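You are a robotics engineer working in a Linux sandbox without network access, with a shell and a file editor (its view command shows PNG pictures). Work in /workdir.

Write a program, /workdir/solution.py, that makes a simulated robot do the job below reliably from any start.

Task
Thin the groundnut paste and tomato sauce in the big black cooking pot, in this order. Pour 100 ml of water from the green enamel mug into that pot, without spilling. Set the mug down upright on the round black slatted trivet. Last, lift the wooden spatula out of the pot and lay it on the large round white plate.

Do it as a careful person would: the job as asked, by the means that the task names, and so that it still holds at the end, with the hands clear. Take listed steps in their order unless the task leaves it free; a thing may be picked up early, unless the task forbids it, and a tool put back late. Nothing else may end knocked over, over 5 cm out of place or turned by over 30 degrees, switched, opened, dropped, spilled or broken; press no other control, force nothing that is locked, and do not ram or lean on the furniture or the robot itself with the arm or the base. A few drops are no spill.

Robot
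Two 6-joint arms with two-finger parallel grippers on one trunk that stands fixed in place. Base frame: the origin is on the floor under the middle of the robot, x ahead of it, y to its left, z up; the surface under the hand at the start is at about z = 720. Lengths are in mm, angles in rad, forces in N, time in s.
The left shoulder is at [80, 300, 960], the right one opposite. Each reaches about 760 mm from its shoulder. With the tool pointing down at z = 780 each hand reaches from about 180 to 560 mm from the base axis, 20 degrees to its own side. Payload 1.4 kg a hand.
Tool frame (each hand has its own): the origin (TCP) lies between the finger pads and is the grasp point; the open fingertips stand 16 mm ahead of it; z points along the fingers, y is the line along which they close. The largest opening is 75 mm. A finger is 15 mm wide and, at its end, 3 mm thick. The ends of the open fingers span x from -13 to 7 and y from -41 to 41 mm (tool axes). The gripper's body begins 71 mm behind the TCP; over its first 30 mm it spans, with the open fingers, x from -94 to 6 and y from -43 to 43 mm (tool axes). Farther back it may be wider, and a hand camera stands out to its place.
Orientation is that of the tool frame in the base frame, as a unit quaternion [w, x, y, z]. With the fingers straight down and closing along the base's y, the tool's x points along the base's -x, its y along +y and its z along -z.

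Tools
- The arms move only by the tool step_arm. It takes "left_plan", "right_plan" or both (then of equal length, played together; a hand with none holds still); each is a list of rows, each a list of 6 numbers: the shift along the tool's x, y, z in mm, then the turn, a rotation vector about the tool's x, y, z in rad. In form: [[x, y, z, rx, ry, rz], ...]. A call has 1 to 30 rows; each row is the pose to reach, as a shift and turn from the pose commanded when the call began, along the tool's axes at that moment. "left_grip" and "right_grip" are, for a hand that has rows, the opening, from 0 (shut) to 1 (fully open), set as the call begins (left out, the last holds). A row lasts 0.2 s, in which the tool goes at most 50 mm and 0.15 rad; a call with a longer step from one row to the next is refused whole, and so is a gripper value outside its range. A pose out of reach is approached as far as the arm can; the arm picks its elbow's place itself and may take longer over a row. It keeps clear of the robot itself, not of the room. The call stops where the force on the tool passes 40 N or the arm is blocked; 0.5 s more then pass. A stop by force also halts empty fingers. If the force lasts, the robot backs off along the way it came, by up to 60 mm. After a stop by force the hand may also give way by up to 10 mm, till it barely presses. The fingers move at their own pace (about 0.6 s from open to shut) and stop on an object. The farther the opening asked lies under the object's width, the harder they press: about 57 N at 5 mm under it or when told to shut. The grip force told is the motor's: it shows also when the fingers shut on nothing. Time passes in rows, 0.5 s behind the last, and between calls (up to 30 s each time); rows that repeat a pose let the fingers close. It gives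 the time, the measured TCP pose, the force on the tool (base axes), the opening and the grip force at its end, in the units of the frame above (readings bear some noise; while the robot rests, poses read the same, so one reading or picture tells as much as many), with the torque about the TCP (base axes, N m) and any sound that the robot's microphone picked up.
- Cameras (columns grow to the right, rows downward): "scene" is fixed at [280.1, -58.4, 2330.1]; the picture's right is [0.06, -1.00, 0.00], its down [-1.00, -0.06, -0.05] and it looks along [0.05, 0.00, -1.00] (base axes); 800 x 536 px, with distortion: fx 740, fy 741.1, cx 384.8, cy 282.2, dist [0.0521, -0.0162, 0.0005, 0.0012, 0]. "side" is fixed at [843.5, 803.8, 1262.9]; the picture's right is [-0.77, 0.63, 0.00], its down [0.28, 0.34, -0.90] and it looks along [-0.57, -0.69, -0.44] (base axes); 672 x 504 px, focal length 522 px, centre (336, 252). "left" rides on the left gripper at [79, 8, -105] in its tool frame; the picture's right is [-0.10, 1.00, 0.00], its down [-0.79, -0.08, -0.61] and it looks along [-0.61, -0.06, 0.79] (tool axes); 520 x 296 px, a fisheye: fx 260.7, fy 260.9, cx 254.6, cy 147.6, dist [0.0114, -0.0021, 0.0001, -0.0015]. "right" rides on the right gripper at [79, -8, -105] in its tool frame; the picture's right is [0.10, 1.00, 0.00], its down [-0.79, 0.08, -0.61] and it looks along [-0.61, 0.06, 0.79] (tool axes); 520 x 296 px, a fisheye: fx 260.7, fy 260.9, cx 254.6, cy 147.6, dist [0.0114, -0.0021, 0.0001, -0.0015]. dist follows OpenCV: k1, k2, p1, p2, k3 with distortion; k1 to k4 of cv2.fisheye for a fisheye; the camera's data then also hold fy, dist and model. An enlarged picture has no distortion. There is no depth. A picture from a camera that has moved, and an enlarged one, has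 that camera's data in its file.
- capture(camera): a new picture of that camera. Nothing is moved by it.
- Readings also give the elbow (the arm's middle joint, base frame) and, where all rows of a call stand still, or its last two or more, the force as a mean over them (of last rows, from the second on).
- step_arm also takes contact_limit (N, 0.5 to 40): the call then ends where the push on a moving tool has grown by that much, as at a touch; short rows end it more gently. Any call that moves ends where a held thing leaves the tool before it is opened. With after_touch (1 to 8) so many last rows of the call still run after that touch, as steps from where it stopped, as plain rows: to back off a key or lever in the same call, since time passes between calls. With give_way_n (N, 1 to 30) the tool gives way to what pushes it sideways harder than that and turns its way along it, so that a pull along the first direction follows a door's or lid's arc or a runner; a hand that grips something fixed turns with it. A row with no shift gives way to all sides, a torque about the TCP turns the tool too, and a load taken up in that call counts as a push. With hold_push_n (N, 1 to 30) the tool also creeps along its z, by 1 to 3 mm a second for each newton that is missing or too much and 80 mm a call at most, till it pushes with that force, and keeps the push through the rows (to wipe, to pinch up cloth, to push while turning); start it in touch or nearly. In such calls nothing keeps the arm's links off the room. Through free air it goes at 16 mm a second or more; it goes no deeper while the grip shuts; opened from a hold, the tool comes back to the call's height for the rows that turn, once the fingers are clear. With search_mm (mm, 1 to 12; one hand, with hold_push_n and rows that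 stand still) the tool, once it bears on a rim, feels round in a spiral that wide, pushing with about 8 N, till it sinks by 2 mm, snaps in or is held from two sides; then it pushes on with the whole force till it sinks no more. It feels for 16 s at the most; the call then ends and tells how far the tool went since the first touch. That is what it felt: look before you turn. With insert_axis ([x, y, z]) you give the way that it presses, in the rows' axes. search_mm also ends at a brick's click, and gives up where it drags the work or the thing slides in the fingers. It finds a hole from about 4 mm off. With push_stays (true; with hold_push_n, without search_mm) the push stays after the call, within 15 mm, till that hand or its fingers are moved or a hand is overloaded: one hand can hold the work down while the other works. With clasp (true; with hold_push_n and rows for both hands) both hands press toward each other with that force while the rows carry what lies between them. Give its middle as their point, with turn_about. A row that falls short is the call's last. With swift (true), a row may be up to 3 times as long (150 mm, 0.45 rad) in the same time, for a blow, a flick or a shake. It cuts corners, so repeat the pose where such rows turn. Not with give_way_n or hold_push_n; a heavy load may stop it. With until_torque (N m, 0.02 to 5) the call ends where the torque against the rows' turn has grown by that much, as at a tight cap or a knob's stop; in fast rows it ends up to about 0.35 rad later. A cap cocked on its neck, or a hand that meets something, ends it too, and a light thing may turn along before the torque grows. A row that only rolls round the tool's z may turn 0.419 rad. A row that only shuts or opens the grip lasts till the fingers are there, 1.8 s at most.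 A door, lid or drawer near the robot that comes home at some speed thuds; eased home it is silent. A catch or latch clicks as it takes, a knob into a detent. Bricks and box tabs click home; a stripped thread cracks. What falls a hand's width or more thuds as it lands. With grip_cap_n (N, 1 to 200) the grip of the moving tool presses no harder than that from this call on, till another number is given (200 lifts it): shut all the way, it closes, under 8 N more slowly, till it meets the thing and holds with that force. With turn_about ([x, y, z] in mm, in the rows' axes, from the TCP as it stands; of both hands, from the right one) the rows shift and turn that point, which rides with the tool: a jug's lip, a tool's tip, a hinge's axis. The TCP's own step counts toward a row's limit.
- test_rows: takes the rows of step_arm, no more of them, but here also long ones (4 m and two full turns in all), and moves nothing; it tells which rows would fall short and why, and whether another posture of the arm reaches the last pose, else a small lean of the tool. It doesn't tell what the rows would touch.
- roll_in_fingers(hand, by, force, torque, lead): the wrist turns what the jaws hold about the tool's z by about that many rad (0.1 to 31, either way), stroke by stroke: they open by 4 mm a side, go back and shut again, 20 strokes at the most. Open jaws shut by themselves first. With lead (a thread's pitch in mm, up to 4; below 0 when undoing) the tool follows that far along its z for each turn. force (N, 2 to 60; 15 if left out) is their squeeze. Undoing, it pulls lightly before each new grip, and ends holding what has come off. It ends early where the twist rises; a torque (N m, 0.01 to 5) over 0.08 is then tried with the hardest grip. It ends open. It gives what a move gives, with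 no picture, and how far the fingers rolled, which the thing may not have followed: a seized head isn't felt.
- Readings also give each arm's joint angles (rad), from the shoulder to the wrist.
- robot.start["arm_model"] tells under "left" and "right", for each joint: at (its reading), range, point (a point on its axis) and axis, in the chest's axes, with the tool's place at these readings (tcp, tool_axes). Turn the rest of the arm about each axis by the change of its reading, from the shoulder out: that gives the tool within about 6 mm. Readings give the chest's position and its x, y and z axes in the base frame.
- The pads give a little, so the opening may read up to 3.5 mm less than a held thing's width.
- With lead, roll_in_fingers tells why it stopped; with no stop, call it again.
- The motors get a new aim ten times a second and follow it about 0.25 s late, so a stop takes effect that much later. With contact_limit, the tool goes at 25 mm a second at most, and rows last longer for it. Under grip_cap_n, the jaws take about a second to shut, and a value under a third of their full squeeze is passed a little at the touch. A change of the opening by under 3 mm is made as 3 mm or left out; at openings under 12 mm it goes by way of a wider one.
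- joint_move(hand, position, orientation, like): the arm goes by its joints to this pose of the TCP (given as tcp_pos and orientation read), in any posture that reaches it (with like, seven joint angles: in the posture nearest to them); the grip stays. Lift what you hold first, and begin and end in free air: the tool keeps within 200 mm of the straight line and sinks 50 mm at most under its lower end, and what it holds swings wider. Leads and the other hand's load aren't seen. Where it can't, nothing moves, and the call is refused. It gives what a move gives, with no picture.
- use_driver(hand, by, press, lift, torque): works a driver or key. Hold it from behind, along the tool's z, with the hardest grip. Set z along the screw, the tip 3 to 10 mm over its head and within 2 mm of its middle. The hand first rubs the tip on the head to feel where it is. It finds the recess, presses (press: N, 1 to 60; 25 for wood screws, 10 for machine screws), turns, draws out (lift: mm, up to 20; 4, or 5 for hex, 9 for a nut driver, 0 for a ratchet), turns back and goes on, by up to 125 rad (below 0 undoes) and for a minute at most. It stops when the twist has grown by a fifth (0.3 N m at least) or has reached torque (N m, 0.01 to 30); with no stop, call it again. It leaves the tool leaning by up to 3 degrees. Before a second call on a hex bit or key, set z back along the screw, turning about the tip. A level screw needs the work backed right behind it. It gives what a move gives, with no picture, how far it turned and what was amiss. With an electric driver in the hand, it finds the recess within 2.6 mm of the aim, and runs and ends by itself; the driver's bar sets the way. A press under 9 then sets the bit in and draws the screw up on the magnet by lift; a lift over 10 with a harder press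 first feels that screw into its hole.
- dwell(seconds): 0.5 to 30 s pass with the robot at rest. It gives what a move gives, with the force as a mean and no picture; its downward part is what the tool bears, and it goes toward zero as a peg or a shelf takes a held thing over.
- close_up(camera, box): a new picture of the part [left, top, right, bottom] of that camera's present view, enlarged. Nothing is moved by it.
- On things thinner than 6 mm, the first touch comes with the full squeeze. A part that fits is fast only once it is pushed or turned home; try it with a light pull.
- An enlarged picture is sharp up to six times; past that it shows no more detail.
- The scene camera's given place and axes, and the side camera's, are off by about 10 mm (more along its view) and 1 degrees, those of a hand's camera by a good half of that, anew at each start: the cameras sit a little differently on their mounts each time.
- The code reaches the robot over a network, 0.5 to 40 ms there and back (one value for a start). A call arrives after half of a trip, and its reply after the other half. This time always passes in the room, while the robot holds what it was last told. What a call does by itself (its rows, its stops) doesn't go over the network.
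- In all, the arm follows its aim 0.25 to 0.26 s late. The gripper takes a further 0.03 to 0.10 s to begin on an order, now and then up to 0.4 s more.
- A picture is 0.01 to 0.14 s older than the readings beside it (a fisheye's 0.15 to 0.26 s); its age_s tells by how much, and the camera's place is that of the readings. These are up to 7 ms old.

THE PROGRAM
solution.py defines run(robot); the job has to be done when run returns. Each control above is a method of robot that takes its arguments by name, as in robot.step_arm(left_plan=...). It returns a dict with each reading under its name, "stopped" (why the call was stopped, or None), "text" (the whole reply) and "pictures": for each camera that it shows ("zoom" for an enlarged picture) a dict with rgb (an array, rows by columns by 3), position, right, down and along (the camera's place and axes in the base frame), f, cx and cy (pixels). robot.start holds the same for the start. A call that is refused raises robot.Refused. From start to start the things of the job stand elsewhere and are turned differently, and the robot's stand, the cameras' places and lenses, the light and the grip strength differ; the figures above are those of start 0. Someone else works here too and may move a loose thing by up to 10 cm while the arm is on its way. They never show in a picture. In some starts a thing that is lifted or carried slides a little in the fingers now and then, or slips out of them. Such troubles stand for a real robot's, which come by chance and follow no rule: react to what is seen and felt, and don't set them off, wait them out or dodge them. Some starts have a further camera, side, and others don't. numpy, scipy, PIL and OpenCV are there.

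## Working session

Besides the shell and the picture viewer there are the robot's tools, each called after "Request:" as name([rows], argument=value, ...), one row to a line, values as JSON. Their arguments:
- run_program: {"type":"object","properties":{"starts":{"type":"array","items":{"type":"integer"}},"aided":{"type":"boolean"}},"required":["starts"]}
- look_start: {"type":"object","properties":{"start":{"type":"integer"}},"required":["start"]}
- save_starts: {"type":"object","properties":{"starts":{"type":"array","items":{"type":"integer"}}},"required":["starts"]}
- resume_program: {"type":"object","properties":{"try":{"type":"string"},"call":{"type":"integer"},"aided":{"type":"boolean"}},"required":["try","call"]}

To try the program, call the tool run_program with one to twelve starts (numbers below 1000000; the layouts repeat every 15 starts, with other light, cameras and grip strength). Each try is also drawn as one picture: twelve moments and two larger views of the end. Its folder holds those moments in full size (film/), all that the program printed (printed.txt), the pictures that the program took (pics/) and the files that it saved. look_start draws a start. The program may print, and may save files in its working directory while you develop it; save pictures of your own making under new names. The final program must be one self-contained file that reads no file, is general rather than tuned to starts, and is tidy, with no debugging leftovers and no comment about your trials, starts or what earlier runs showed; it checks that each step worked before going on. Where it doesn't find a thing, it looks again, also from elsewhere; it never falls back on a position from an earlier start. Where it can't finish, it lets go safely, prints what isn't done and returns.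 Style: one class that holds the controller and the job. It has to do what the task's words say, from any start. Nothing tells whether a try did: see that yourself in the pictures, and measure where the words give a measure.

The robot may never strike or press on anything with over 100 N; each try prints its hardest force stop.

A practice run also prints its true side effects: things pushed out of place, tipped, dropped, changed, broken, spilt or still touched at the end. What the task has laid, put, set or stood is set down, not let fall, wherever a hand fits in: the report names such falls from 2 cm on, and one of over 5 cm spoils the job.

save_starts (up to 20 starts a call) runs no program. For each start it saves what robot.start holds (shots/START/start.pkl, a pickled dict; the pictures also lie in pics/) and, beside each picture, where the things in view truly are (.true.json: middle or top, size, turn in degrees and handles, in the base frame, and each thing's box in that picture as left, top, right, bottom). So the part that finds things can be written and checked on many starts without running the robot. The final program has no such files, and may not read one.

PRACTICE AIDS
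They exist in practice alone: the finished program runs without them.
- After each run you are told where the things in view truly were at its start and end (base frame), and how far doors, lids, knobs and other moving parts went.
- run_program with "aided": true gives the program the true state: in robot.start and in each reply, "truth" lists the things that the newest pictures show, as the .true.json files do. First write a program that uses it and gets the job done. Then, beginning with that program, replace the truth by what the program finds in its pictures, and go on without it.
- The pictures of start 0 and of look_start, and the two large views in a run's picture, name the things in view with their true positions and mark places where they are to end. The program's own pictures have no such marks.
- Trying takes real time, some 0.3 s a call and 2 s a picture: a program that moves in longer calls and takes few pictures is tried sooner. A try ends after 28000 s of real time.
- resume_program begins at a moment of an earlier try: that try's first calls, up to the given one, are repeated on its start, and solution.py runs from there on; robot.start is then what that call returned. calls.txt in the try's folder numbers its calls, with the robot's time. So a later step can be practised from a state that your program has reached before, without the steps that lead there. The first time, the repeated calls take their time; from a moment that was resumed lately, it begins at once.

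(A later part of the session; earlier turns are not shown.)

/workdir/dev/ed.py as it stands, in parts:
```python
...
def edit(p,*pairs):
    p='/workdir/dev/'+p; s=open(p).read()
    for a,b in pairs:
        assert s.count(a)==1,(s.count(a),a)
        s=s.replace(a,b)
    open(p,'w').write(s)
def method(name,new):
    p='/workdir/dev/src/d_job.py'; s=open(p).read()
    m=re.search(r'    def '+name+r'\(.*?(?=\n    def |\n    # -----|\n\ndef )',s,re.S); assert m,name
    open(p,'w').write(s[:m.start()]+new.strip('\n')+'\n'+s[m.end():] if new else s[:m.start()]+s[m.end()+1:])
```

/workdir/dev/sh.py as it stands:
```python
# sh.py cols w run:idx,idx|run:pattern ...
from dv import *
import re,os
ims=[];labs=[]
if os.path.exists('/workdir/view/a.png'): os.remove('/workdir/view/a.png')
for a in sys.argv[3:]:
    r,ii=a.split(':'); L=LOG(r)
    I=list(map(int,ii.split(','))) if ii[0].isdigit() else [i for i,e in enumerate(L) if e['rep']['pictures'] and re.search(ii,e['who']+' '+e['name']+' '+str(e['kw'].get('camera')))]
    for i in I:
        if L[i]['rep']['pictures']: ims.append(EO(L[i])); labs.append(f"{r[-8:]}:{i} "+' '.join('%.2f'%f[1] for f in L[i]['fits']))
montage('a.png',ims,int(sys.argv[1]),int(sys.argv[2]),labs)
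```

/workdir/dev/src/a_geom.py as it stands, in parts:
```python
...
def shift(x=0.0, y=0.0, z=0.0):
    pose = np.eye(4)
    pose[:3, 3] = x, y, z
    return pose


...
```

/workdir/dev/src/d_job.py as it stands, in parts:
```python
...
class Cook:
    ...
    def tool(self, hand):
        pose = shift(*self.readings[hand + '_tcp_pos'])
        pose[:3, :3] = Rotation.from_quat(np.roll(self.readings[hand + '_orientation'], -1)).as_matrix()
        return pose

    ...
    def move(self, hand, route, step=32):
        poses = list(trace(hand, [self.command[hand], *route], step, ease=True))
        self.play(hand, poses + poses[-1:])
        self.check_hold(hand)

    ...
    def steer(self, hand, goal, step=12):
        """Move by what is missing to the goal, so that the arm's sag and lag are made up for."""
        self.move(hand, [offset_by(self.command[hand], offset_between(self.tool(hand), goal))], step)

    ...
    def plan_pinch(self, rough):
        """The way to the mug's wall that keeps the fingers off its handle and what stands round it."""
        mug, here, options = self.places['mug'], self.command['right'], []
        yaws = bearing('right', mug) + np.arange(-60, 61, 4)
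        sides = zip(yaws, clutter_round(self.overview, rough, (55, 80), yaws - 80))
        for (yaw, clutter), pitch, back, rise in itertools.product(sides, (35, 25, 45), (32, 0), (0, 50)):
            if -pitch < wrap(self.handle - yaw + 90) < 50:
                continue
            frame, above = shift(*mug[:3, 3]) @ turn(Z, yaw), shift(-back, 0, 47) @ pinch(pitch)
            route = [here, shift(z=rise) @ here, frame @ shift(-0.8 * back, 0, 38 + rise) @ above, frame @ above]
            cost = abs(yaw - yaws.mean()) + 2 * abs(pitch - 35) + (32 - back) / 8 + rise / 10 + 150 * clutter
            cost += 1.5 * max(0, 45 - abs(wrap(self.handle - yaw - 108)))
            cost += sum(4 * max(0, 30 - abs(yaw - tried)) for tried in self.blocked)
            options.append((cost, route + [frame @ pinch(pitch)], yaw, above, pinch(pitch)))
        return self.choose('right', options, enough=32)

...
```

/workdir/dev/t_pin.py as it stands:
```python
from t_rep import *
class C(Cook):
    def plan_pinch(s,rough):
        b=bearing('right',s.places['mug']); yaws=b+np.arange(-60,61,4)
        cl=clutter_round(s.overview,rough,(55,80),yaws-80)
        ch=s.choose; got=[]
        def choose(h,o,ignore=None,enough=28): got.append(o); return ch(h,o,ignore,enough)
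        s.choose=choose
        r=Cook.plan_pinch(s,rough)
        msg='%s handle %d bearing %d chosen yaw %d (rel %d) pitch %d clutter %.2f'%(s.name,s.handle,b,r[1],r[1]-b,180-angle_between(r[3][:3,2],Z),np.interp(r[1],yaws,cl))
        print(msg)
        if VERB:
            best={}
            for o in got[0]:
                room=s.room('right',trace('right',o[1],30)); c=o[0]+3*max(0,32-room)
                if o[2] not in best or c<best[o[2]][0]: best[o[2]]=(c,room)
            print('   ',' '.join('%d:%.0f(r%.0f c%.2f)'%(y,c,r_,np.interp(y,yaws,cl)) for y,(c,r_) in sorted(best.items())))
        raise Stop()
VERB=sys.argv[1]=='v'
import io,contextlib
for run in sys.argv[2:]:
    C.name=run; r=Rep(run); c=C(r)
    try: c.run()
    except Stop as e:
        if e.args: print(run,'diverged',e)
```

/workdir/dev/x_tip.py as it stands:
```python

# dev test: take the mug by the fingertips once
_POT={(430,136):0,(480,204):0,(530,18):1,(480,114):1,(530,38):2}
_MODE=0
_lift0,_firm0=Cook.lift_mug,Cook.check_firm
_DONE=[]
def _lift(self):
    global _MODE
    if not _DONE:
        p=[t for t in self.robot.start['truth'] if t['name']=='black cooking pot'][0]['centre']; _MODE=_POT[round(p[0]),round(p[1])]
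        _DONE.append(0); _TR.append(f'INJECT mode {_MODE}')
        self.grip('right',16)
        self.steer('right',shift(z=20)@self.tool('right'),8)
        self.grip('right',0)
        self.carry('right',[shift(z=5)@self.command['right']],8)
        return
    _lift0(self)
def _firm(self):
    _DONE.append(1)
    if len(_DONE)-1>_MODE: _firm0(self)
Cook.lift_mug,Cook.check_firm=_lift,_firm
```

View /workdir/view/a.png

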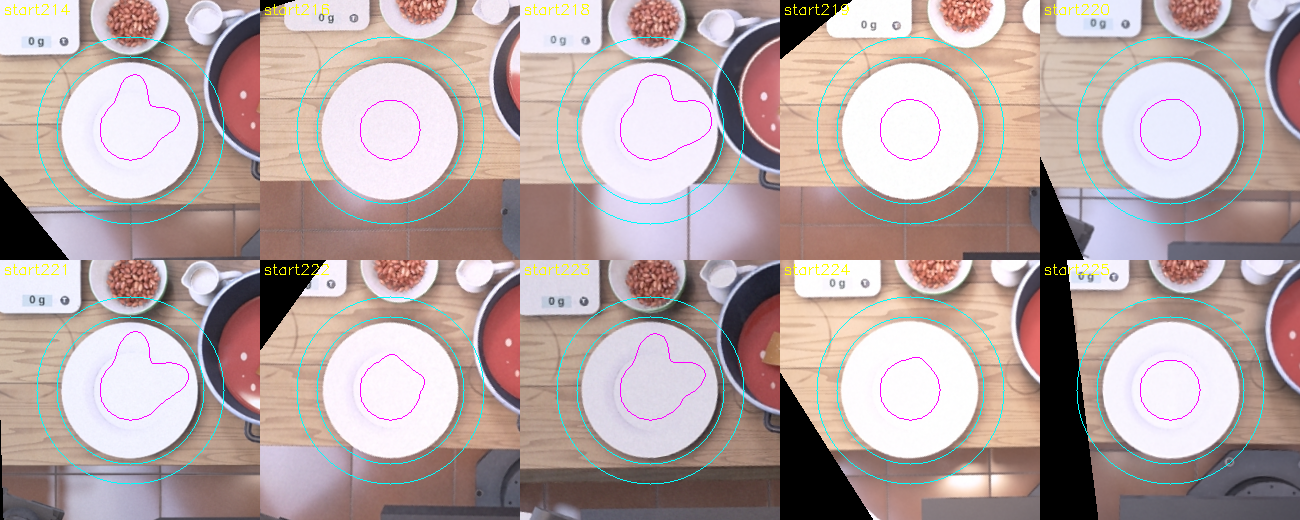

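```bash
cd /workdir/dev; python - <<'E'
from ed import *
edit('src/d_job.py',("150 * clutter","250 * clutter"))
s=open('x_tip.py').read()
s=s.replace("""        self.steer('right',shift(z=20)@self.tool('right'),8)
""","""        self.holding['right']=None; z=self.tool('right')[2,3]+21
        for _ in range(3):
            if z-self.tool('right')[2,3]>1.5: self.move('right',[shift(z=z-self.tool('right')[2,3])@self.command['right']],8)
        self.holding['right']='mug'
""").replace("(430,136):0,(480,204):0","(480,118):0,(480,204):1").replace("(530,18):1","(530,18):2").replace("(530,38):2","(530,38):0")
open('x_tip.py','w').write(s)
E
./build.sh x_tip.py; python t_pin.py n 021_start224 022_start5 021_start219 022_start7
```

```text
built
021_start224 handle -169 bearing 16 chosen yaw 12 (rel -4) pitch 35 clutter 0.23
022_start5 handle 55 bearing 21 chosen yaw 21 (rel 0) pitch 35 clutter 0.09
021_start219 handle -175 bearing 20 chosen yaw 20 (rel 0) pitch 35 clutter 0.04
022_start7 handle -89 bearing 7 chosen yaw -52 (rel -60) pitch 26 clutter 0.00
```

Request:
run_program(starts=[14,11,6,7], aided=true)

```text
start 14: the program ran to its end; ended at 237 s after 154 calls; force stops 0; side effects: none; picture: runs/023_start14/film.png
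truly, at the start (base frame, mm): enamel mug middle [542.0, -158.0, 760.0], turned -173.0 degrees; black cooking pot middle [480.0, 118.0, 780.0], turned 180.0 degrees; trivet top [441.0, -353.0, 738.0], turned -58.0 degrees; wooden spatula middle [420.0, 45.0, 816.0], turned 64.0 degrees; dinner plate middle [376.0, 463.0, 732.0], turned 3.0 degrees; trivet middle [441.0, -353.0, 729.0], turned -58.0 degrees; back left ring knob middle [617.0, -265.0, 767.0], turned to 0.0 degrees (shut 0.0, open 160.0); milk jug middle [615.0, 243.0, 770.0], turned -80.0 degrees; back right ring knob middle [617.0, -400.0, 767.0], turned to 0.0 degrees (shut 0.0, open 160.0); plastic jug middle [670.0, -323.0, 937.0], turned -4.0 degrees; groundnut bowl middle [625.0, 408.0, 754.0], turned 180.0 degrees; front left ring knob middle [617.0, -155.0, 767.0], turned to 0.0 degrees (shut 0.0, open 160.0); groundnut paste middle [533.0, 78.0, 743.0]; front right ring knob middle [617.0, -510.0, 767.0], turned to 0.0 degrees (shut 0.0, open 160.0); kitchen scale tare button middle [589.0, 548.0, 739.0], slid to -0.0 (shut 0.0, open 2.0); salt dish middle [735.0, 238.0, 743.0], turned 180.0 degrees
truly, at the end (base frame, mm): enamel mug middle [427.0, -356.0, 778.0], turned -150.0 degrees; black cooking pot middle [480.0, 118.0, 780.0], turned 180.0 degrees; trivet top [441.0, -353.0, 738.0], turned -58.0 degrees; wooden spatula middle [376.0, 463.0, 748.0], turned 66.0 degrees; dinner plate middle [376.0, 463.0, 732.0], turned 3.0 degrees; trivet middle [441.0, -353.0, 729.0], turned -58.0 degrees
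truly, parts that move: back left ring knob turns from 0 (shut) to 160 (open) degrees: 0 at the start, 0 to 0 on the way, 0 at the end; back right ring knob turns from 0 (shut) to 160 (open) degrees: 0 at the start, 0 to 0 on the way, 0 at the end; front left ring knob turns from 0 (shut) to 160 (open) degrees: 0 at the start, 0 to 0 on the way, 0 at the end; front right ring knob turns from 0 (shut) to 160 (open) degrees: 0 at the start, 0 to 0 on the way, 0 at the end; kitchen scale tare button slides from 0 (shut) to 2 (open) mm: -0 at the start, -0 to -0 on the way, -0 at the end
Trouble: the mug has slid down to the fingertips.
About 101 ml of water went into the pot.
The job is done.

start 11: the program ran to its end; ended at 164 s after 111 calls; force stops 0; side effects: none; picture: runs/023_start11/film.png
truly, at the start (base frame, mm): enamel mug middle [472.0, -85.0, 760.0], turned 168.0 degrees; black cooking pot middle [480.0, 204.0, 780.0], turned 180.0 degrees; trivet top [409.0, -335.0, 738.0], turned -30.0 degrees; wooden spatula middle [420.0, 131.0, 816.0], turned 64.0 degrees; dinner plate middle [410.0, 504.0, 732.0], turned 180.0 degrees; trivet middle [409.0, -335.0, 729.0], turned -30.0 degrees; groundnut paste middle [533.0, 164.0, 743.0]; milk jug middle [615.0, 329.0, 770.0], turned -80.0 degrees; back left ring knob middle [617.0, -265.0, 767.0], turned to 0.0 degrees (shut 0.0, open 160.0); back right ring knob middle [617.0, -400.0, 767.0], turned to 0.0 degrees (shut 0.0, open 160.0); plastic jug middle [670.0, -323.0, 937.0], turned -4.0 degrees; front left ring knob middle [617.0, -155.0, 767.0], turned to 0.0 degrees (shut 0.0, open 160.0); front right ring knob middle [617.0, -510.0, 767.0], turned to 0.0 degrees (shut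 0.0, open 160.0); groundnut bowl middle [625.0, 494.0, 754.0], turned 180.0 degrees; salt dish middle [735.0, 324.0, 743.0], turned 180.0 degrees; large burner cap middle [758.0, -199.0, 830.0], turned -180.0 degrees
truly, at the end (base frame, mm): enamel mug middle [402.0, -318.0, 778.0], turned 139.0 degrees; black cooking pot middle [480.0, 204.0, 780.0], turned 180.0 degrees; trivet top [409.0, -335.0, 738.0], turned -30.0 degrees; wooden spatula middle [415.0, 506.0, 748.0], turned 55.0 degrees; dinner plate middle [410.0, 504.0, 732.0], turned -180.0 degrees; trivet middle [409.0, -335.0, 729.0], turned -30.0 degrees
truly, parts that move: back left ring knob turns from 0 (shut) to 160 (open) degrees: 0 at the start, 0 to 0 on the way, 0 at the end; back right ring knob turns from 0 (shut) to 160 (open) degrees: 0 at the start, 0 to 0 on the way, 0 at the end; front left ring knob turns from 0 (shut) to 160 (open) degrees: 0 at the start, 0 to 0 on the way, 0 at the end; front right ring knob turns from 0 (shut) to 160 (open) degrees: 0 at the start, 0 to 0 on the way, 0 at the end; kitchen scale tare button slides from 0 (shut) to 2 (open) mm: -0 at the start, -0 to -0 on the way, -0 at the end
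Trouble: the right hand fell short of its aim.
About 103 ml of water went into the pot.
The job is done.

start 6: the program ran to its end; ended at 178 s after 121 calls; force stops 0; side effects: none; picture: runs/023_start6/film.png
truly, at the start (base frame, mm): enamel mug middle [545.0, -276.0, 760.0], turned 157.0 degrees; black cooking pot middle [530.0, 18.0, 780.0], turned 180.0 degrees; trivet top [439.0, -518.0, 738.0], turned -45.0 degrees; wooden spatula middle [470.0, -55.0, 816.0], turned 64.0 degrees; dinner plate middle [415.0, 375.0, 732.0], turned 5.0 degrees; trivet middle [439.0, -518.0, 729.0], turned -45.0 degrees; front left ring knob middle [667.0, -255.0, 767.0], turned to 0.0 degrees (shut 0.0, open 160.0); back left ring knob middle [667.0, -365.0, 767.0], turned to 0.0 degrees (shut 0.0, open 160.0); groundnut bowl middle [675.0, 308.0, 754.0], turned 180.0 degrees; kitchen scale tare button middle [639.0, 448.0, 739.0], slid to -0.0 (shut 0.0, open 2.0); milk jug middle [665.0, 143.0, 770.0], turned -80.0 degrees; plastic jug middle [720.0, -423.0, 937.0], turned -4.0 degrees; back right ring knob middle [667.0, -500.0, 767.0], turned to 0.0 degrees (shut 0.0, open 160.0); groundnut paste middle [583.0, -22.0, 743.0]; large burner cap middle [808.0, -299.0, 830.0], turned -180.0 degrees; kitchen scale middle [725.0, 503.0, 729.0], turned -90.0 degrees
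truly, at the end (base frame, mm): enamel mug middle [447.0, -500.0, 778.0], turned 122.0 degrees; black cooking pot middle [530.0, 18.0, 780.0], turned 180.0 degrees; trivet top [439.0, -518.0, 738.0], turned -45.0 degrees; wooden spatula middle [414.0, 379.0, 748.0], turned 34.0 degrees; dinner plate middle [415.0, 375.0, 732.0], turned 5.0 degrees; trivet middle [439.0, -518.0, 729.0], turned -45.0 degrees
truly, parts that move: front left ring knob turns from 0 (shut) to 160 (open) degrees: 0 at the start, 0 to 0 on the way, 0 at the end; back left ring knob turns from 0 (shut) to 160 (open) degrees: 0 at the start, 0 to 0 on the way, 0 at the end; kitchen scale tare button slides from 0 (shut) to 2 (open) mm: -0 at the start, -0 to -0 on the way, -0 at the end; back right ring knob turns from 0 (shut) to 160 (open) degrees: 0 at the start, 0 to 0 on the way, 0 at the end; front right ring knob turns from 0 (shut) to 160 (open) degrees: 0 at the start, 0 to 0 on the way, 0 at the end
About 95 ml of water went into the pot.
The job is done.

start 7: the program ran to its end; ended at 218 s after 143 calls; force stops 0; side effects: none; picture: runs/023_start7/film.png
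truly, at the start (base frame, mm): enamel mug middle [623.0, -237.0, 760.0], turned -88.0 degrees; black cooking pot middle [530.0, 38.0, 780.0], turned 180.0 degrees; trivet top [512.0, -491.0, 738.0], turned 99.0 degrees; wooden spatula middle [470.0, -35.0, 816.0], turned 64.0 degrees; dinner plate middle [434.0, 353.0, 732.0], turned 173.0 degrees; trivet middle [512.0, -491.0, 729.0], turned 99.0 degrees; front left ring knob middle [667.0, -255.0, 767.0], turned to 0.0 degrees (shut 0.0, open 160.0); back left ring knob middle [667.0, -365.0, 767.0], turned to 0.0 degrees (shut 0.0, open 160.0); groundnut bowl middle [675.0, 328.0, 754.0], turned 180.0 degrees; milk jug middle [665.0, 163.0, 770.0], turned -80.0 degrees; kitchen scale tare button middle [639.0, 468.0, 739.0], slid to -0.0 (shut 0.0, open 2.0); plastic jug middle [720.0, -423.0, 937.0], turned -4.0 degrees; back right ring knob middle [667.0, -500.0, 767.0], turned to 0.0 degrees (shut 0.0, open 160.0); groundnut paste middle [583.0, -2.0, 743.0]; large burner cap middle [808.0, -299.0, 830.0], turned -180.0 degrees; kitchen scale middle [725.0, 523.0, 729.0], turned -90.0 degrees
truly, at the end (base frame, mm): enamel mug middle [489.0, -506.0, 778.0], turned -147.0 degrees; black cooking pot middle [530.0, 38.0, 780.0], turned 180.0 degrees; trivet top [512.0, -491.0, 738.0], turned 99.0 degrees; wooden spatula middle [436.0, 356.0, 748.0], turned 63.0 degrees; dinner plate middle [434.0, 353.0, 732.0], turned 173.0 degrees; trivet middle [512.0, -491.0, 729.0], turned 99.0 degrees
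truly, parts that move: front left ring knob turns from 0 (shut) to 160 (open) degrees: 0 at the start, 0 to 0.3 on the way, -0 at the end; back left ring knob turns from 0 (shut) to 160 (open) degrees: 0 at the start, 0 to 0 on the way, 0 at the end; kitchen scale tare button slides from 0 (shut) to 2 (open) mm: -0 at the start, -0 to -0 on the way, -0 at the end; back right ring knob turns from 0 (shut) to 160 (open) degrees: 0 at the start, 0 to 0 on the way, 0 at the end; front right ring knob turns from 0 (shut) to 160 (open) degrees: 0 at the start, 0 to 0 on the way, 0 at the end
Trouble: the mug has slid down to the fingertips.
About 111 ml of water went into the pot.
Not done: pour 100 ml of water into the pot.
```

```bash
cd /workdir; sed -n '/take_mug\/see_mug_near/,/inspect_mug capture/p' runs/023_start7/trace.txt | grep -v "fit pot\|fit spat\|fit triv" | sed 's/ ula.*//' | cut -c1-135 | head -125
```

```text
14 take_mug/see_mug_near capture right mug[ 623 -237  760]y-88t0
      fit mug 0.89 [ 624.8 -224.9  797.4] tilt 3.2@107 yaw -52 moved 3.1
15 t23.5 take_mug/steer r n5 p[ 591.4 -251.5  828.7] F[-3.3 -0.3  0.5] o42.0 g0.0  
16 take_mug/see_mug_near capture right mug[ 623 -237  760]y-88t0
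      fit mug 0.86 [ 624.5 -222.   797.6] tilt 3.3@110 yaw -52 moved 2.9
17 t26.6 take_mug/steer r n9 p[ 594.6 -249.4  787. ] F[0.6 0.5 2.1] o42.0 g0.0  
18 t27.5 take_mug/grip r n1 p[ 595.8 -248.   786.3] F[1.8 0.1 1.8] o18.0 g0.1  
19 t28.4 take_mug/grip r n1 p[ 591.2 -242.1  785.4] F[-0.6  0.3  1.7] o7.0 g51.1  
20 t33.5 watch_pot/travel/carry l n22 p[ 511.9  288.4 1004.5] F[-2.5 -0.3 -0.2] o75.0 g0.1  
21 t34.6 pour/watch_pot/grip l n1 p[ 512.4  289.  1005.4] F[-2.1 -0.5 -0.9] o0.0 g35.4  
22 pour/watch_pot capture left mug[ 619 -233  762]y-96t6
INJECT mode 0
23 t35.9 pour/_lift/grip r n1 p[ 592.4 -242.4  785.6] F[0.5 0.5 1.1] o16.0 g0.1  
24 t37.6 pour/_lift r n6 p[ 588.2 -243.2  789.4] F[ 1.1  0.9 -2.8] o15.8 g0.1  
25 t39.3 pour/_lift r n6 p[ 587.3 -245.1  806.3] F[ 0.5 -0.3 -1.6] o15.8 g0.1  
26 t40.2 pour/_lift/grip r n1 p[ 590.4 -242.8  811.1] F[ 3.5  1.3 -0.8] o4.2 g50.4  
27 t42.2 pour/_lift/carry r n7 p[ 587.4 -245.   818.3] F[ 5.3  1.6 -5.7] o4.0 g51.4  
>>> Trouble: the mug has slid down to the fingertips.
28 t43.3 back_off/wait l n3 p[ 512.7  289.1 1005.8] F[-1.9 -0.2 -1.3] o0.0 g35.4  
29 t44.4 back_off/wait r n3 p[ 587.4 -245.1  818.4] F[ 4.6  1.5 -3.9] o4.0 g50.8  
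30 put_back/check_pinch capture right mug[ 613 -241  767]y-102t8
      fit mug 0.61 [ 621.9 -222.2  805.1] tilt 10.2@63 yaw -51 moved 4.2
      fit mug 0.51 [ 621.2 -224.   810.5] tilt 10.9@89 yaw -51 moved 5.7
      fit mug 0.77 [ 623.5 -225.1  804.9] tilt 8.8@59 yaw -52 moved 2.5
      fit mug 0.31 [ 625.9 -227.9  800.3] tilt 6.7@-19 yaw -53 moved 2.5
      fit mug 0.53 [ 621.3 -224.1  810.4] tilt 11.0@89 yaw -51 moved 5.9
      fit mug 0.49 [ 618.5 -218.1  812.1] tilt 4.7@94 yaw -52 moved 3.1
      fit mug 0.51 [ 613.9 -215.3  814.7] tilt 4.4@75 yaw -51 moved 1.5
      fit mug 0.28 [ 628.3 -227.5  791.1] tilt 17.0@38 yaw -52 moved 6.0
      fit mug 0.61 [ 619.8 -221.7  806.9] tilt 10.0@54 yaw -51 moved 1.4
      fit mug 0.54 [ 618.8 -222.3  805.5] tilt 9.0@71 yaw -51 moved 10.0
      fit mug 0.78 [ 623.5 -225.1  804.9] tilt 8.8@59 yaw -52 moved 6.5
      fit mug 0.44 [ 627.8 -227.1  798.9] tilt 9.4@37 yaw -52 moved 4.2
      fit mug 0.57 [ 618.5 -222.2  805.8] tilt 9.1@68 yaw -51 moved 1.7
      fit mug 0.77 [ 623.5 -225.1  804.9] tilt 8.8@59 yaw -52 moved 3.2
      fit mug 0.35 [ 622.6 -227.2  796.8] tilt 13.6@8 yaw -54 moved 2.3
      fit mug 0.37 [ 616.3 -218.5  816.9] tilt 9.6@115 yaw -51 moved 5.4
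      fit mug 0.76 [ 623.4 -225.1  804.9] tilt 8.8@59 yaw -51 moved 3.2
      fit mug 0.33 [ 608.8 -212.1  817.2] tilt 9.9@72 yaw -51 moved 6.5
      fit mug 0.77 [ 623.5 -225.1  804.9] tilt 8.8@59 yaw -52 moved 3.3
      fit mug 0.77 [ 623.4 -225.1  804.9] tilt 8.8@59 yaw -52 moved 2.7
      fit mug 0.77 [ 623.5 -225.1  804.9] tilt 8.8@59 yaw -52 moved 2.5
      fit mug 0.76 [ 623.4 -225.1  804.9] tilt 8.8@59 yaw -52 moved 2.7
      fit mug 0.52 [ 617.9 -220.7  811.6] tilt 13.2@86 yaw -51 moved 1.8
      fit mug 0.62 [ 619.9 -221.7  806.9] tilt 10.0@54 yaw -52 moved 1.4
      fit mug 0.62 [ 619.9 -221.7  806.9] tilt 10.0@54 yaw -52 moved 1.4
      fit mug 0.40 [ 622.9 -225.5  803.4] tilt 5.7@50 yaw -52 moved 5.3
      fit mug 0.76 [ 625.6 -225.5  803.6] tilt 8.5@62 yaw -51 moved 5.5
      fit mug 0.77 [ 623.5 -225.1  804.9] tilt 8.8@59 yaw -52 moved 3.1
      fit mug 0.63 [ 619.9 -221.7  806.9] tilt 10.0@54 yaw -52 moved 3.7
      fit mug 0.77 [ 623.4 -225.1  804.9] tilt 8.8@59 yaw -52 moved 3.2
31 t45.9 put_back/put_down/feel_down r n2 p[ 586.2 -245.9  817.2] F[ 7.8  2.1 -2.6] o4.0 g51.6  
32 t46.8 put_back/put_down/feel_down r n2 p[ 586.7 -246.   816.7] F[ 6.6  2.2 -3.6] o4.0 g51.4  
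33 t47.8 put_back/put_down/feel_down r n2 p[ 588.3 -245.8  816. ] F[ 4.9  1.6 -1.3] o4.0 g50.9  
34 t48.7 put_back/put_down/feel_down r n2 p[ 588.6 -245.7  815.5] F[1.6 0.5 0.1] o4.0 g51.1  
35 t49.6 put_down/release/grip r n1 p[ 590.9 -246.4  816.4] F[ 4.   1.8 -1.3] o16.1 g0.4  
36 t50.5 put_down/release/grip r n1 p[ 595.8 -245.8  817.8] F[ 5.1  0.8 -0.6] o38.2 g0.0  
37 t53.0 put_back/put_down/release r n10 p[ 580.2 -237.4  896.7] F[-0.3 -0.8 -2.5] o38.2 g0.1  
38 t58.0 park/travel/carry l n22 p[182.4 557.7 984.2] F[ 0.4 -0.6 -0.2] o0.0 g35.6  
39 t63.0 park/travel/carry r n22 p[ 180.5 -555.9  983.8] F[-1.3  4.9 -3.2] o38.2 g0.1  
40 take_mug/survey capture scene mug[ 616 -241  760]y-102t0
41 spot/spot_mug/enlarge close_up scene mug[ 616 -241  760]y-102t0
      fit mug 0.99 [ 617.3 -209.5  801.7] tilt 0.5@-71 yaw -7 moved 3.6
      handle 0.95 -102
42 t68.5 inspect_mug/travel/carry r n21 p[ 541.9 -213.   912.2] F[-7.5 -1.8 -0.8] o38.2 g0.1  
43 take_mug/inspect_mug capture right mug[ 616 -241  760]y-102t0
47 take_mug/see_mug_near capture right mug[ 616 -241  760]y-102t0
      fit mug 0.89 [ 621.6 -223.1  794.1] tilt 1.7@99 yaw 16 moved 4.8
48 t74.5 take_mug/steer r n5 p[ 605.3 -269.7  833.1] F[-2.2  0.1  1.1] o42.1 g0.1  
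49 take_mug/see_mug_near capture right mug[ 616 -241  760]y-102t0
      fit mug 0.89 [ 621.6 -221.8  794.2] tilt 1.8@102 yaw 16 moved 1.3
50 t78.1 take_mug/steer r n11 p[ 632.7 -261.7  780.1] F[-7.3 -0.3  0.9] o42.1 g0.0  
51 t79.0 take_mug/grip r n1 p[ 632.2 -258.2  779.8] F[ 2.4 -0.5  1.6] o18.1 g0.2  
52 t79.9 take_mug/grip r n1 p[ 629.3 -253.2  778.9] F[1.9 1.  1.5] o7.2 g51.4  
53 t85.0 watch_pot/travel/carry l n22 p[ 511.8  286.7 1004.4] F[-3.9 -0.9 -0.6] o0.0 g35.5  
54 t85.7 pour/watch_pot/grip l n1 p[ 511.9  286.7 1004.5] F[-3.6 -1.1 -1.5] o0.0 g35.3  
55 pour/watch_pot capture left mug[ 614 -231  763]y-107t7
56 t88.4 _lift/lift_mug/carry r n9 p[ 625.2 -260.7  788.5] F[ 1.3  0.7 -6.4] o7.2 g51.4  
57 t94.3 pour/carry_to/carry r n27 p[559.3  -1.9 974.7] F[-6.1 -4.6 -5.3] o7.2 g51.0  
58 pour/_stm2/see_tipped_mug capture left mug[549   9 941]y-93t22
59 _stm2/see_tipped_mug/enlarge close_up left mug[549   9 941]y-93t22
      fit mug 0.81 [537.2  30.2 969. ] tilt 23.2@158 yaw 33 moved 8.3
      TILT 22.93@150 rel [  6.1  -5.1 137.1]
60 t96.8 pour r n5 p[561.   -1.7 944.7] F[12.7 11.1 -0.1] o7.2 g51.0  
61 pour/_stm2/see_tipped_mug capture left mug[550   9 910]y-92t21
62 _stm2/see_tipped_mug/enlarge close_up left mug[550   9 909]y-92t21
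      fit mug 0.72 [539.   33.1 939.6] tilt 22.8@158 yaw 33 moved 1.8
      TILT 22.51@150 rel [  7.1  -3.3 107.5]
63 t101.5 pour r n18 p[552.9   0.1 954.9] F[ 4.2  3.1 -2.4] o7.2 g51.6  
64 pour/_stm2/see_tipped_mug capture left mug[549   7 917]y-94t35
65 _stm2/see_tipped_mug/enlarge close_up left mug[549   7 917]y-94t35
      fit mug 0.74 [531.4  33.4 938.5] tilt 36.1@155 yaw 37 moved 2.5
      TILT 35.96@150 rel [ -0.5  -3.  106.7]
66 t106.2 pour r n18 p[542.5   9.4 963.9] F[ 4.1  4.5 -3.2] o7.2 g51.2  
67 pour/_stm2/see_tipped_mug capture left mug[548  13 924]y-96t50
68 _stm2/see_tipped_mug/enlarge close_up left mug[548  13 924]y-96t50
      fit mug 0.69 [524.6  41.  938.2] tilt 50.7@155 yaw 43 moved 1.8
      TILT 50.46@152 rel [ -7.3   4.5 106.2]
69 t110.2 pour r n14 p[534.8  15.6 972.3] F[ 3.9  2.9 -2.3] o7.1 g50.7  
70 pour/_stm2/see_tipped_mug capture left mug[549  16 935]y-100t62
71 _stm2/see_tipped_mug/enlarge close_up left mug[549  16 935]y-100t62
      fit mug 0.72 [521.1  45.8 941.8] tilt 63.3@156 yaw 50 moved 1.4
      TILT 62.97@154 rel [-10.8   9.6 109.5]
72 t112.3 pour r n5 p[532.9  16.9 974.1] F[ 3.3  3.2 -3.2] o7.1 g51.2  
73 pour/_stm2/see_tipped_mug capture left mug[548  18 938]y-101t64
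74 _stm2/see_tipped_mug/enlarge close_up left mug[548  18 938]y-101t64
      fit mug 0.74 [519.8  46.8 943.4] tilt 64.6@156 yaw 50 moved 0.3
      TILT 64.35@154 rel [-12.1  10.7 111.1]
75 t114.3 pour r n4 p[531.2  16.4 975.1] F[ 2.2  2.4 -1.8] o7.1 g51.1  
76 pour/_stm2/see_tipped_mug capture left mug[547  17 939]y-101t65
77 _stm2/see_tipped_mug/enlarge close_up left mug[547  17 939]y-101t65
      fit mug 0.73 [518.9  45.6 943.7] tilt 65.6@155 yaw 51 moved 0.8
      TILT 65.33@154 rel [-12.9   9.4 111.5]
78 t119.4 pour/wait r n20 p[531.   16.4 975.1] F[ 2.7  2.3 -2.8] o7.0 g50.9  
79 pour/_stm2/see_tipped_mug capture left mug[547  17 939]y-101t65
80 _stm2/see_tipped_mug/enlarge close_up left mug[547  17 939]y-101t65
      fit mug 0.73 [518.4  46.3 943.8] tilt 65.8@155 yaw 51 moved 0.9
      TILT 65.49@154 rel [-13.4  10.3 111.5]
81 t122.4 pour r n9 p[552.    3.7 990.4] F[-2.1 -0.5 -3.7] o7.0 g51.3  
82 t124.5 pour/wait r n8 p[552.1   3.7 990.4] F[-1.8 -1.1 -2. ] o7.0 g50.9  
83 t126.9 pour r n9 p[571.8  -8.6 996.7] F[-5.7 -3.6 -3.3] o7.0 g51.1  
84 t129.0 pour/wait r n8 p[571.9  -8.8 996.6] F[-4.9 -3.1 -3.7] o7.0 g51.0  
85 set_mug_down/sight_trivet capture scene mug[565   4 962]y-93t29
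86 t135.0 set_mug_down/sight_trivet/carry r n27 p[ 417.3 -371.3  904.2] F[-7.3  2.2 -3.7] o7.0 g51.1  
87 set_mug_down/sight_trivet capture right mug[ 407 -345  891]y-126t22
```

```bash
cd /workdir; for s in 11 6; do echo == $s; sed -n '/INJECT/,/release/p' runs/023_start$s/trace.txt | grep -E "^[0-9]+ t|TILT|>>>|check_pinch" | sed 's/ ula.*//' | cut -c1-175 | grep -v feel_down| head -42; done
```

```text
== 11
24 t35.0 pour/_lift/grip r n1 p[ 502.1 -122.4  788.8] F[-3.9 -1.1  0.3] o15.7 g0.0  
25 t36.8 pour/_lift r n6 p[ 500.1 -123.5  799.1] F[ 0.5  0.  -2.6] o15.7 g0.1  
26 t38.3 pour/_lift r n5 p[ 499.9 -123.2  809.8] F[ 0.3  0.  -2.7] o15.7 g0.0  
27 t39.2 pour/_lift/grip r n1 p[ 502.5 -118.4  817.4] F[ 1.6  1.1 -0.6] o5.2 g60.2  
28 t41.1 pour/_lift/carry r n7 p[ 501.4 -123.7  823.8] F[ 3.9  1.5 -4.4] o4.9 g59.8  
29 t46.5 pour/carry_to/carry r n24 p[525.  114.9 978.4] F[-6.2 -6.9 -5.3] o4.9 g59.4  
      TILT 38.01@150 rel [ 17.7 -61.7 101. ]
32 t51.3 pour r n17 p[493.5 114.1 973.4] F[ 4.3  5.8 -2. ] o4.9 g60.0  
      TILT 52.39@154 rel [ -2.5 -75.7  87. ]
35 t55.7 pour r n16 p[472.8 128.9 988.4] F[ 3.4  4.8 -2.2] o4.9 g60.3  
      TILT 64.96@157 rel [-14.  -61.3  99. ]
38 t58.1 pour r n6 p[468.4 131.2 990.3] F[ 3.4  4.4 -1.2] o4.9 g59.9  
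      TILT 67.90@158 rel [-16.3 -59.  100.6]
41 t60.2 pour r n4 p[467.3 131.6 988.8] F[ 4.1  4.6 -0.9] o4.9 g60.1  
      TILT 68.89@158 rel [-16.4 -59.3  98.7]
44 t65.4 pour/wait r n20 p[467.1 131.7 989. ] F[ 3.7  4.8 -2.5] o4.5 g59.4  
      TILT 68.85@158 rel [-16.9 -58.4  99.3]
47 t68.4 pour r n9 p[ 501.   119.9 1023.8] F[-5.7 -6.6 -5.4] o4.5 g60.2  
48 t70.5 pour/wait r n8 p[ 501.1  119.9 1023.9] F[-4.9 -6.  -4.4] o4.5 g60.1  
49 t72.1 pour r n9 p[ 517.8  114.4 1016.5] F[-4.2 -3.  -2.4] o4.5 g60.2  [('right hand out of reach, appro', 'row 5 (row 5: the arm is stretched; short by 7.0 mm and 0.052 rad
>>> Trouble: the right hand fell short of its aim.
50 t73.2 back_off/wait l n3 p[ 402.5  380.3 1008.3] F[-1.5 -1.2 -0.4] o0.0 g46.0  
51 t74.3 back_off/wait r n3 p[ 518.1  114.8 1018.3] F[-1.4 -2.5 -3.3] o4.5 g60.1  
53 t81.0 set_mug_down/sight_trivet/carry r n30 p[ 343.  -296.2  903.3] F[-3.1 -0.8 -3. ] o4.5 g60.3  
55 set_mug_down/check_pinch capture right mug[ 306 -260  854]y155t26
56 t84.6 set_mug_down/carry r n11 p[ 380.5 -372.   864.1] F[1.  0.8 0.3] o4.5 g59.9  
57 t86.3 set_mug_down/steer r n6 p[ 395.1 -371.8  842.8] F[-3.7  0.6 -2. ] o4.5 g60.0  
66 t94.8 put_down/release/grip r n1 p[ 403.2 -375.4  826.9] F[ 0.3 -0.7 -0.9] o15.7 g0.1  
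== 6
29 t41.4 pour/_lift/grip r n1 p[ 564.7 -325.7  794.8] F[-2.5  0.1  0.6] o16.2 g0.0  
30 t43.1 pour/_lift r n6 p[ 561.8 -325.2  803.1] F[ 0.3 -0.4 -2.5] o16.2 g0.1  
31 t44.6 pour/_lift r n5 p[ 561.6 -324.7  815.5] F[-0.7 -0.2 -2.2] o16.2 g0.1  
32 t45.6 pour/_lift/grip r n1 p[ 563.  -323.3  816.9] F[ 0.8 -0.1 -0.4] o4.4 g56.6  
33 t47.5 pour/_lift/carry r n7 p[ 563.7 -324.1  829.8] F[ 2.7 -1.  -3.4] o3.6 g57.4  
34 t53.4 pour/carry_to/carry r n27 p[561.2 -13.7 981.9] F[-6.2 -6.5 -4.8] o3.6 g56.9  
      TILT 37.58@109 rel [ 30.4 -19.  100.7]
37 t56.2 pour r n7 p[545.2  10.9 988. ] F[ 2.7  0.2 -3.6] o3.6 g57.5  
      TILT 42.32@108 rel [ 15.7  16.  107.1]
40 t61.0 pour r n18 p[535.4  30.3 993.1] F[-1.9 -2.3 -3.1] o3.6 g57.3  
      TILT 55.42@112 rel [ 13.1  29.  104.7]
43 t65.0 pour r n14 p[528.7  37.7 981.5] F[-3.1 -5.2 -5.1] o3.5 g56.5  
      TILT 64.94@114 rel [11.5 30.6 89.8]
46 t67.4 pour r n6 p[526.2  42.  983. ] F[ 3.   5.  -0.7] o3.5 g57.1  
      TILT 67.74@115 rel [11.6 34.6 93.9]
49 t69.4 pour r n4 p[526.1  43.  985.1] F[ 2.5  2.8 -0.8] o3.5 g56.7  
      TILT 68.40@115 rel [12.4 35.3 96.1]
52 t74.6 pour/wait r n20 p[525.9  43.1 985. ] F[ 1.2  3.  -1.3] o3.5 g57.1  
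      TILT 68.34@115 rel [12.  35.1 95.8]
55 t77.6 pour r n9 p[ 540.    14.8 1012.3] F[ 4.5  5.1 -0.2] o3.5 g56.9  
56 t79.8 pour/wait r n8 p[ 540.    14.7 1011.9] F[ 1.4  1.5 -1.4] o3.5 g57.0  
57 t82.1 pour r n9 p[ 554.5  -16.5 1001.7] F[ 5.8  5.2 -0.4] o3.5 g57.1  
58 t84.2 pour/wait r n8 p[ 554.6  -16.6 1001.8] F[ 4.4  3.6 -0.8] o3.5 g56.7  
60 t90.9 set_mug_down/sight_trivet/carry r n30 p[ 341.1 -395.7  904.1] F[-3.3  1.  -2.4] o3.5 g57.1  
62 set_mug_down/check_pinch capture right mug[ 315 -348  854]y143t26
63 t94.9 set_mug_down/carry r n13 p[ 403.7 -542.4  871.9] F[-0.2  0.7  1. ] o3.5 g57.0  
64 t96.6 set_mug_down/steer r n6 p[ 420.7 -550.7  846.3] F[-4.   3.3 -2. ] o3.5 g57.0  
73 t104.0 put_down/release/grip r n1 p[ 427.7 -554.4  829. ] F[-1.9  0.6  2. ] o16.5 g0.0  
```

```bash
cd /workdir; grep -E "water|handle" runs/023_start7/trace.txt; echo; grep -E "handle|take_mug/grip|see_mug_near" -A1 runs/012_start7/trace.txt | grep -E "handle|g[4-6][0-9]\.|fit mug" | cut -c1-120 | head -24; cd dev; python sh.py 3 520 023_start7:inspect_mug.*close_up 023_start7:49,30,55
```

```text
      handle 0.99 -89
      water 0.110 39.6
      handle 0.95 -102
      water 0.109 39.6
      water 0.098 63.0
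      handle 0.85 -148
>>> About 111 ml of water went into the pot.
>>> Not done: pour 100 ml of water into the pot.

      handle 0.99 -89
      fit mug 0.82 [ 622.9 -216.8  793.1] tilt 1.1@87 yaw 48 moved 7.8
      fit mug 0.85 [ 622.7 -216.8  793.2] tilt 1.1@85 yaw 48 moved 0.3
21 t42.1 take_mug/grip r n1 p[ 654.8 -253.9  788.6] F[-4.6 -6.2 11.3] o22.6 g48.7  
      handle 0.99 -79
      fit mug 0.90 [ 612.9 -221.8  796.2] tilt 2.9@111 yaw -40 moved 3.0
      fit mug 0.88 [ 612.2 -218.4  796.5] tilt 2.9@112 yaw -40 moved 3.5
39 t73.5 take_mug/grip r n1 p[ 587.3 -249.7  783.3] F[ 1.1 -0.8  1.5] o7.0 g51.0  
40 t75.8 take_mug/carry r n9 p[ 575.6 -252.2  794.5] F[ 1.8  0.4 -3.4] o7.0 g50.6  
      fit mug 0.67 [ 601.6 -225.9  810.9] tilt 3.7@-167 yaw -40 moved 8.0
      fit mug 0.72 [ 425.4 -327.4  912. ] tilt 20.4@-2 yaw -2 moved 4.0
      handle 0.98 -73
```

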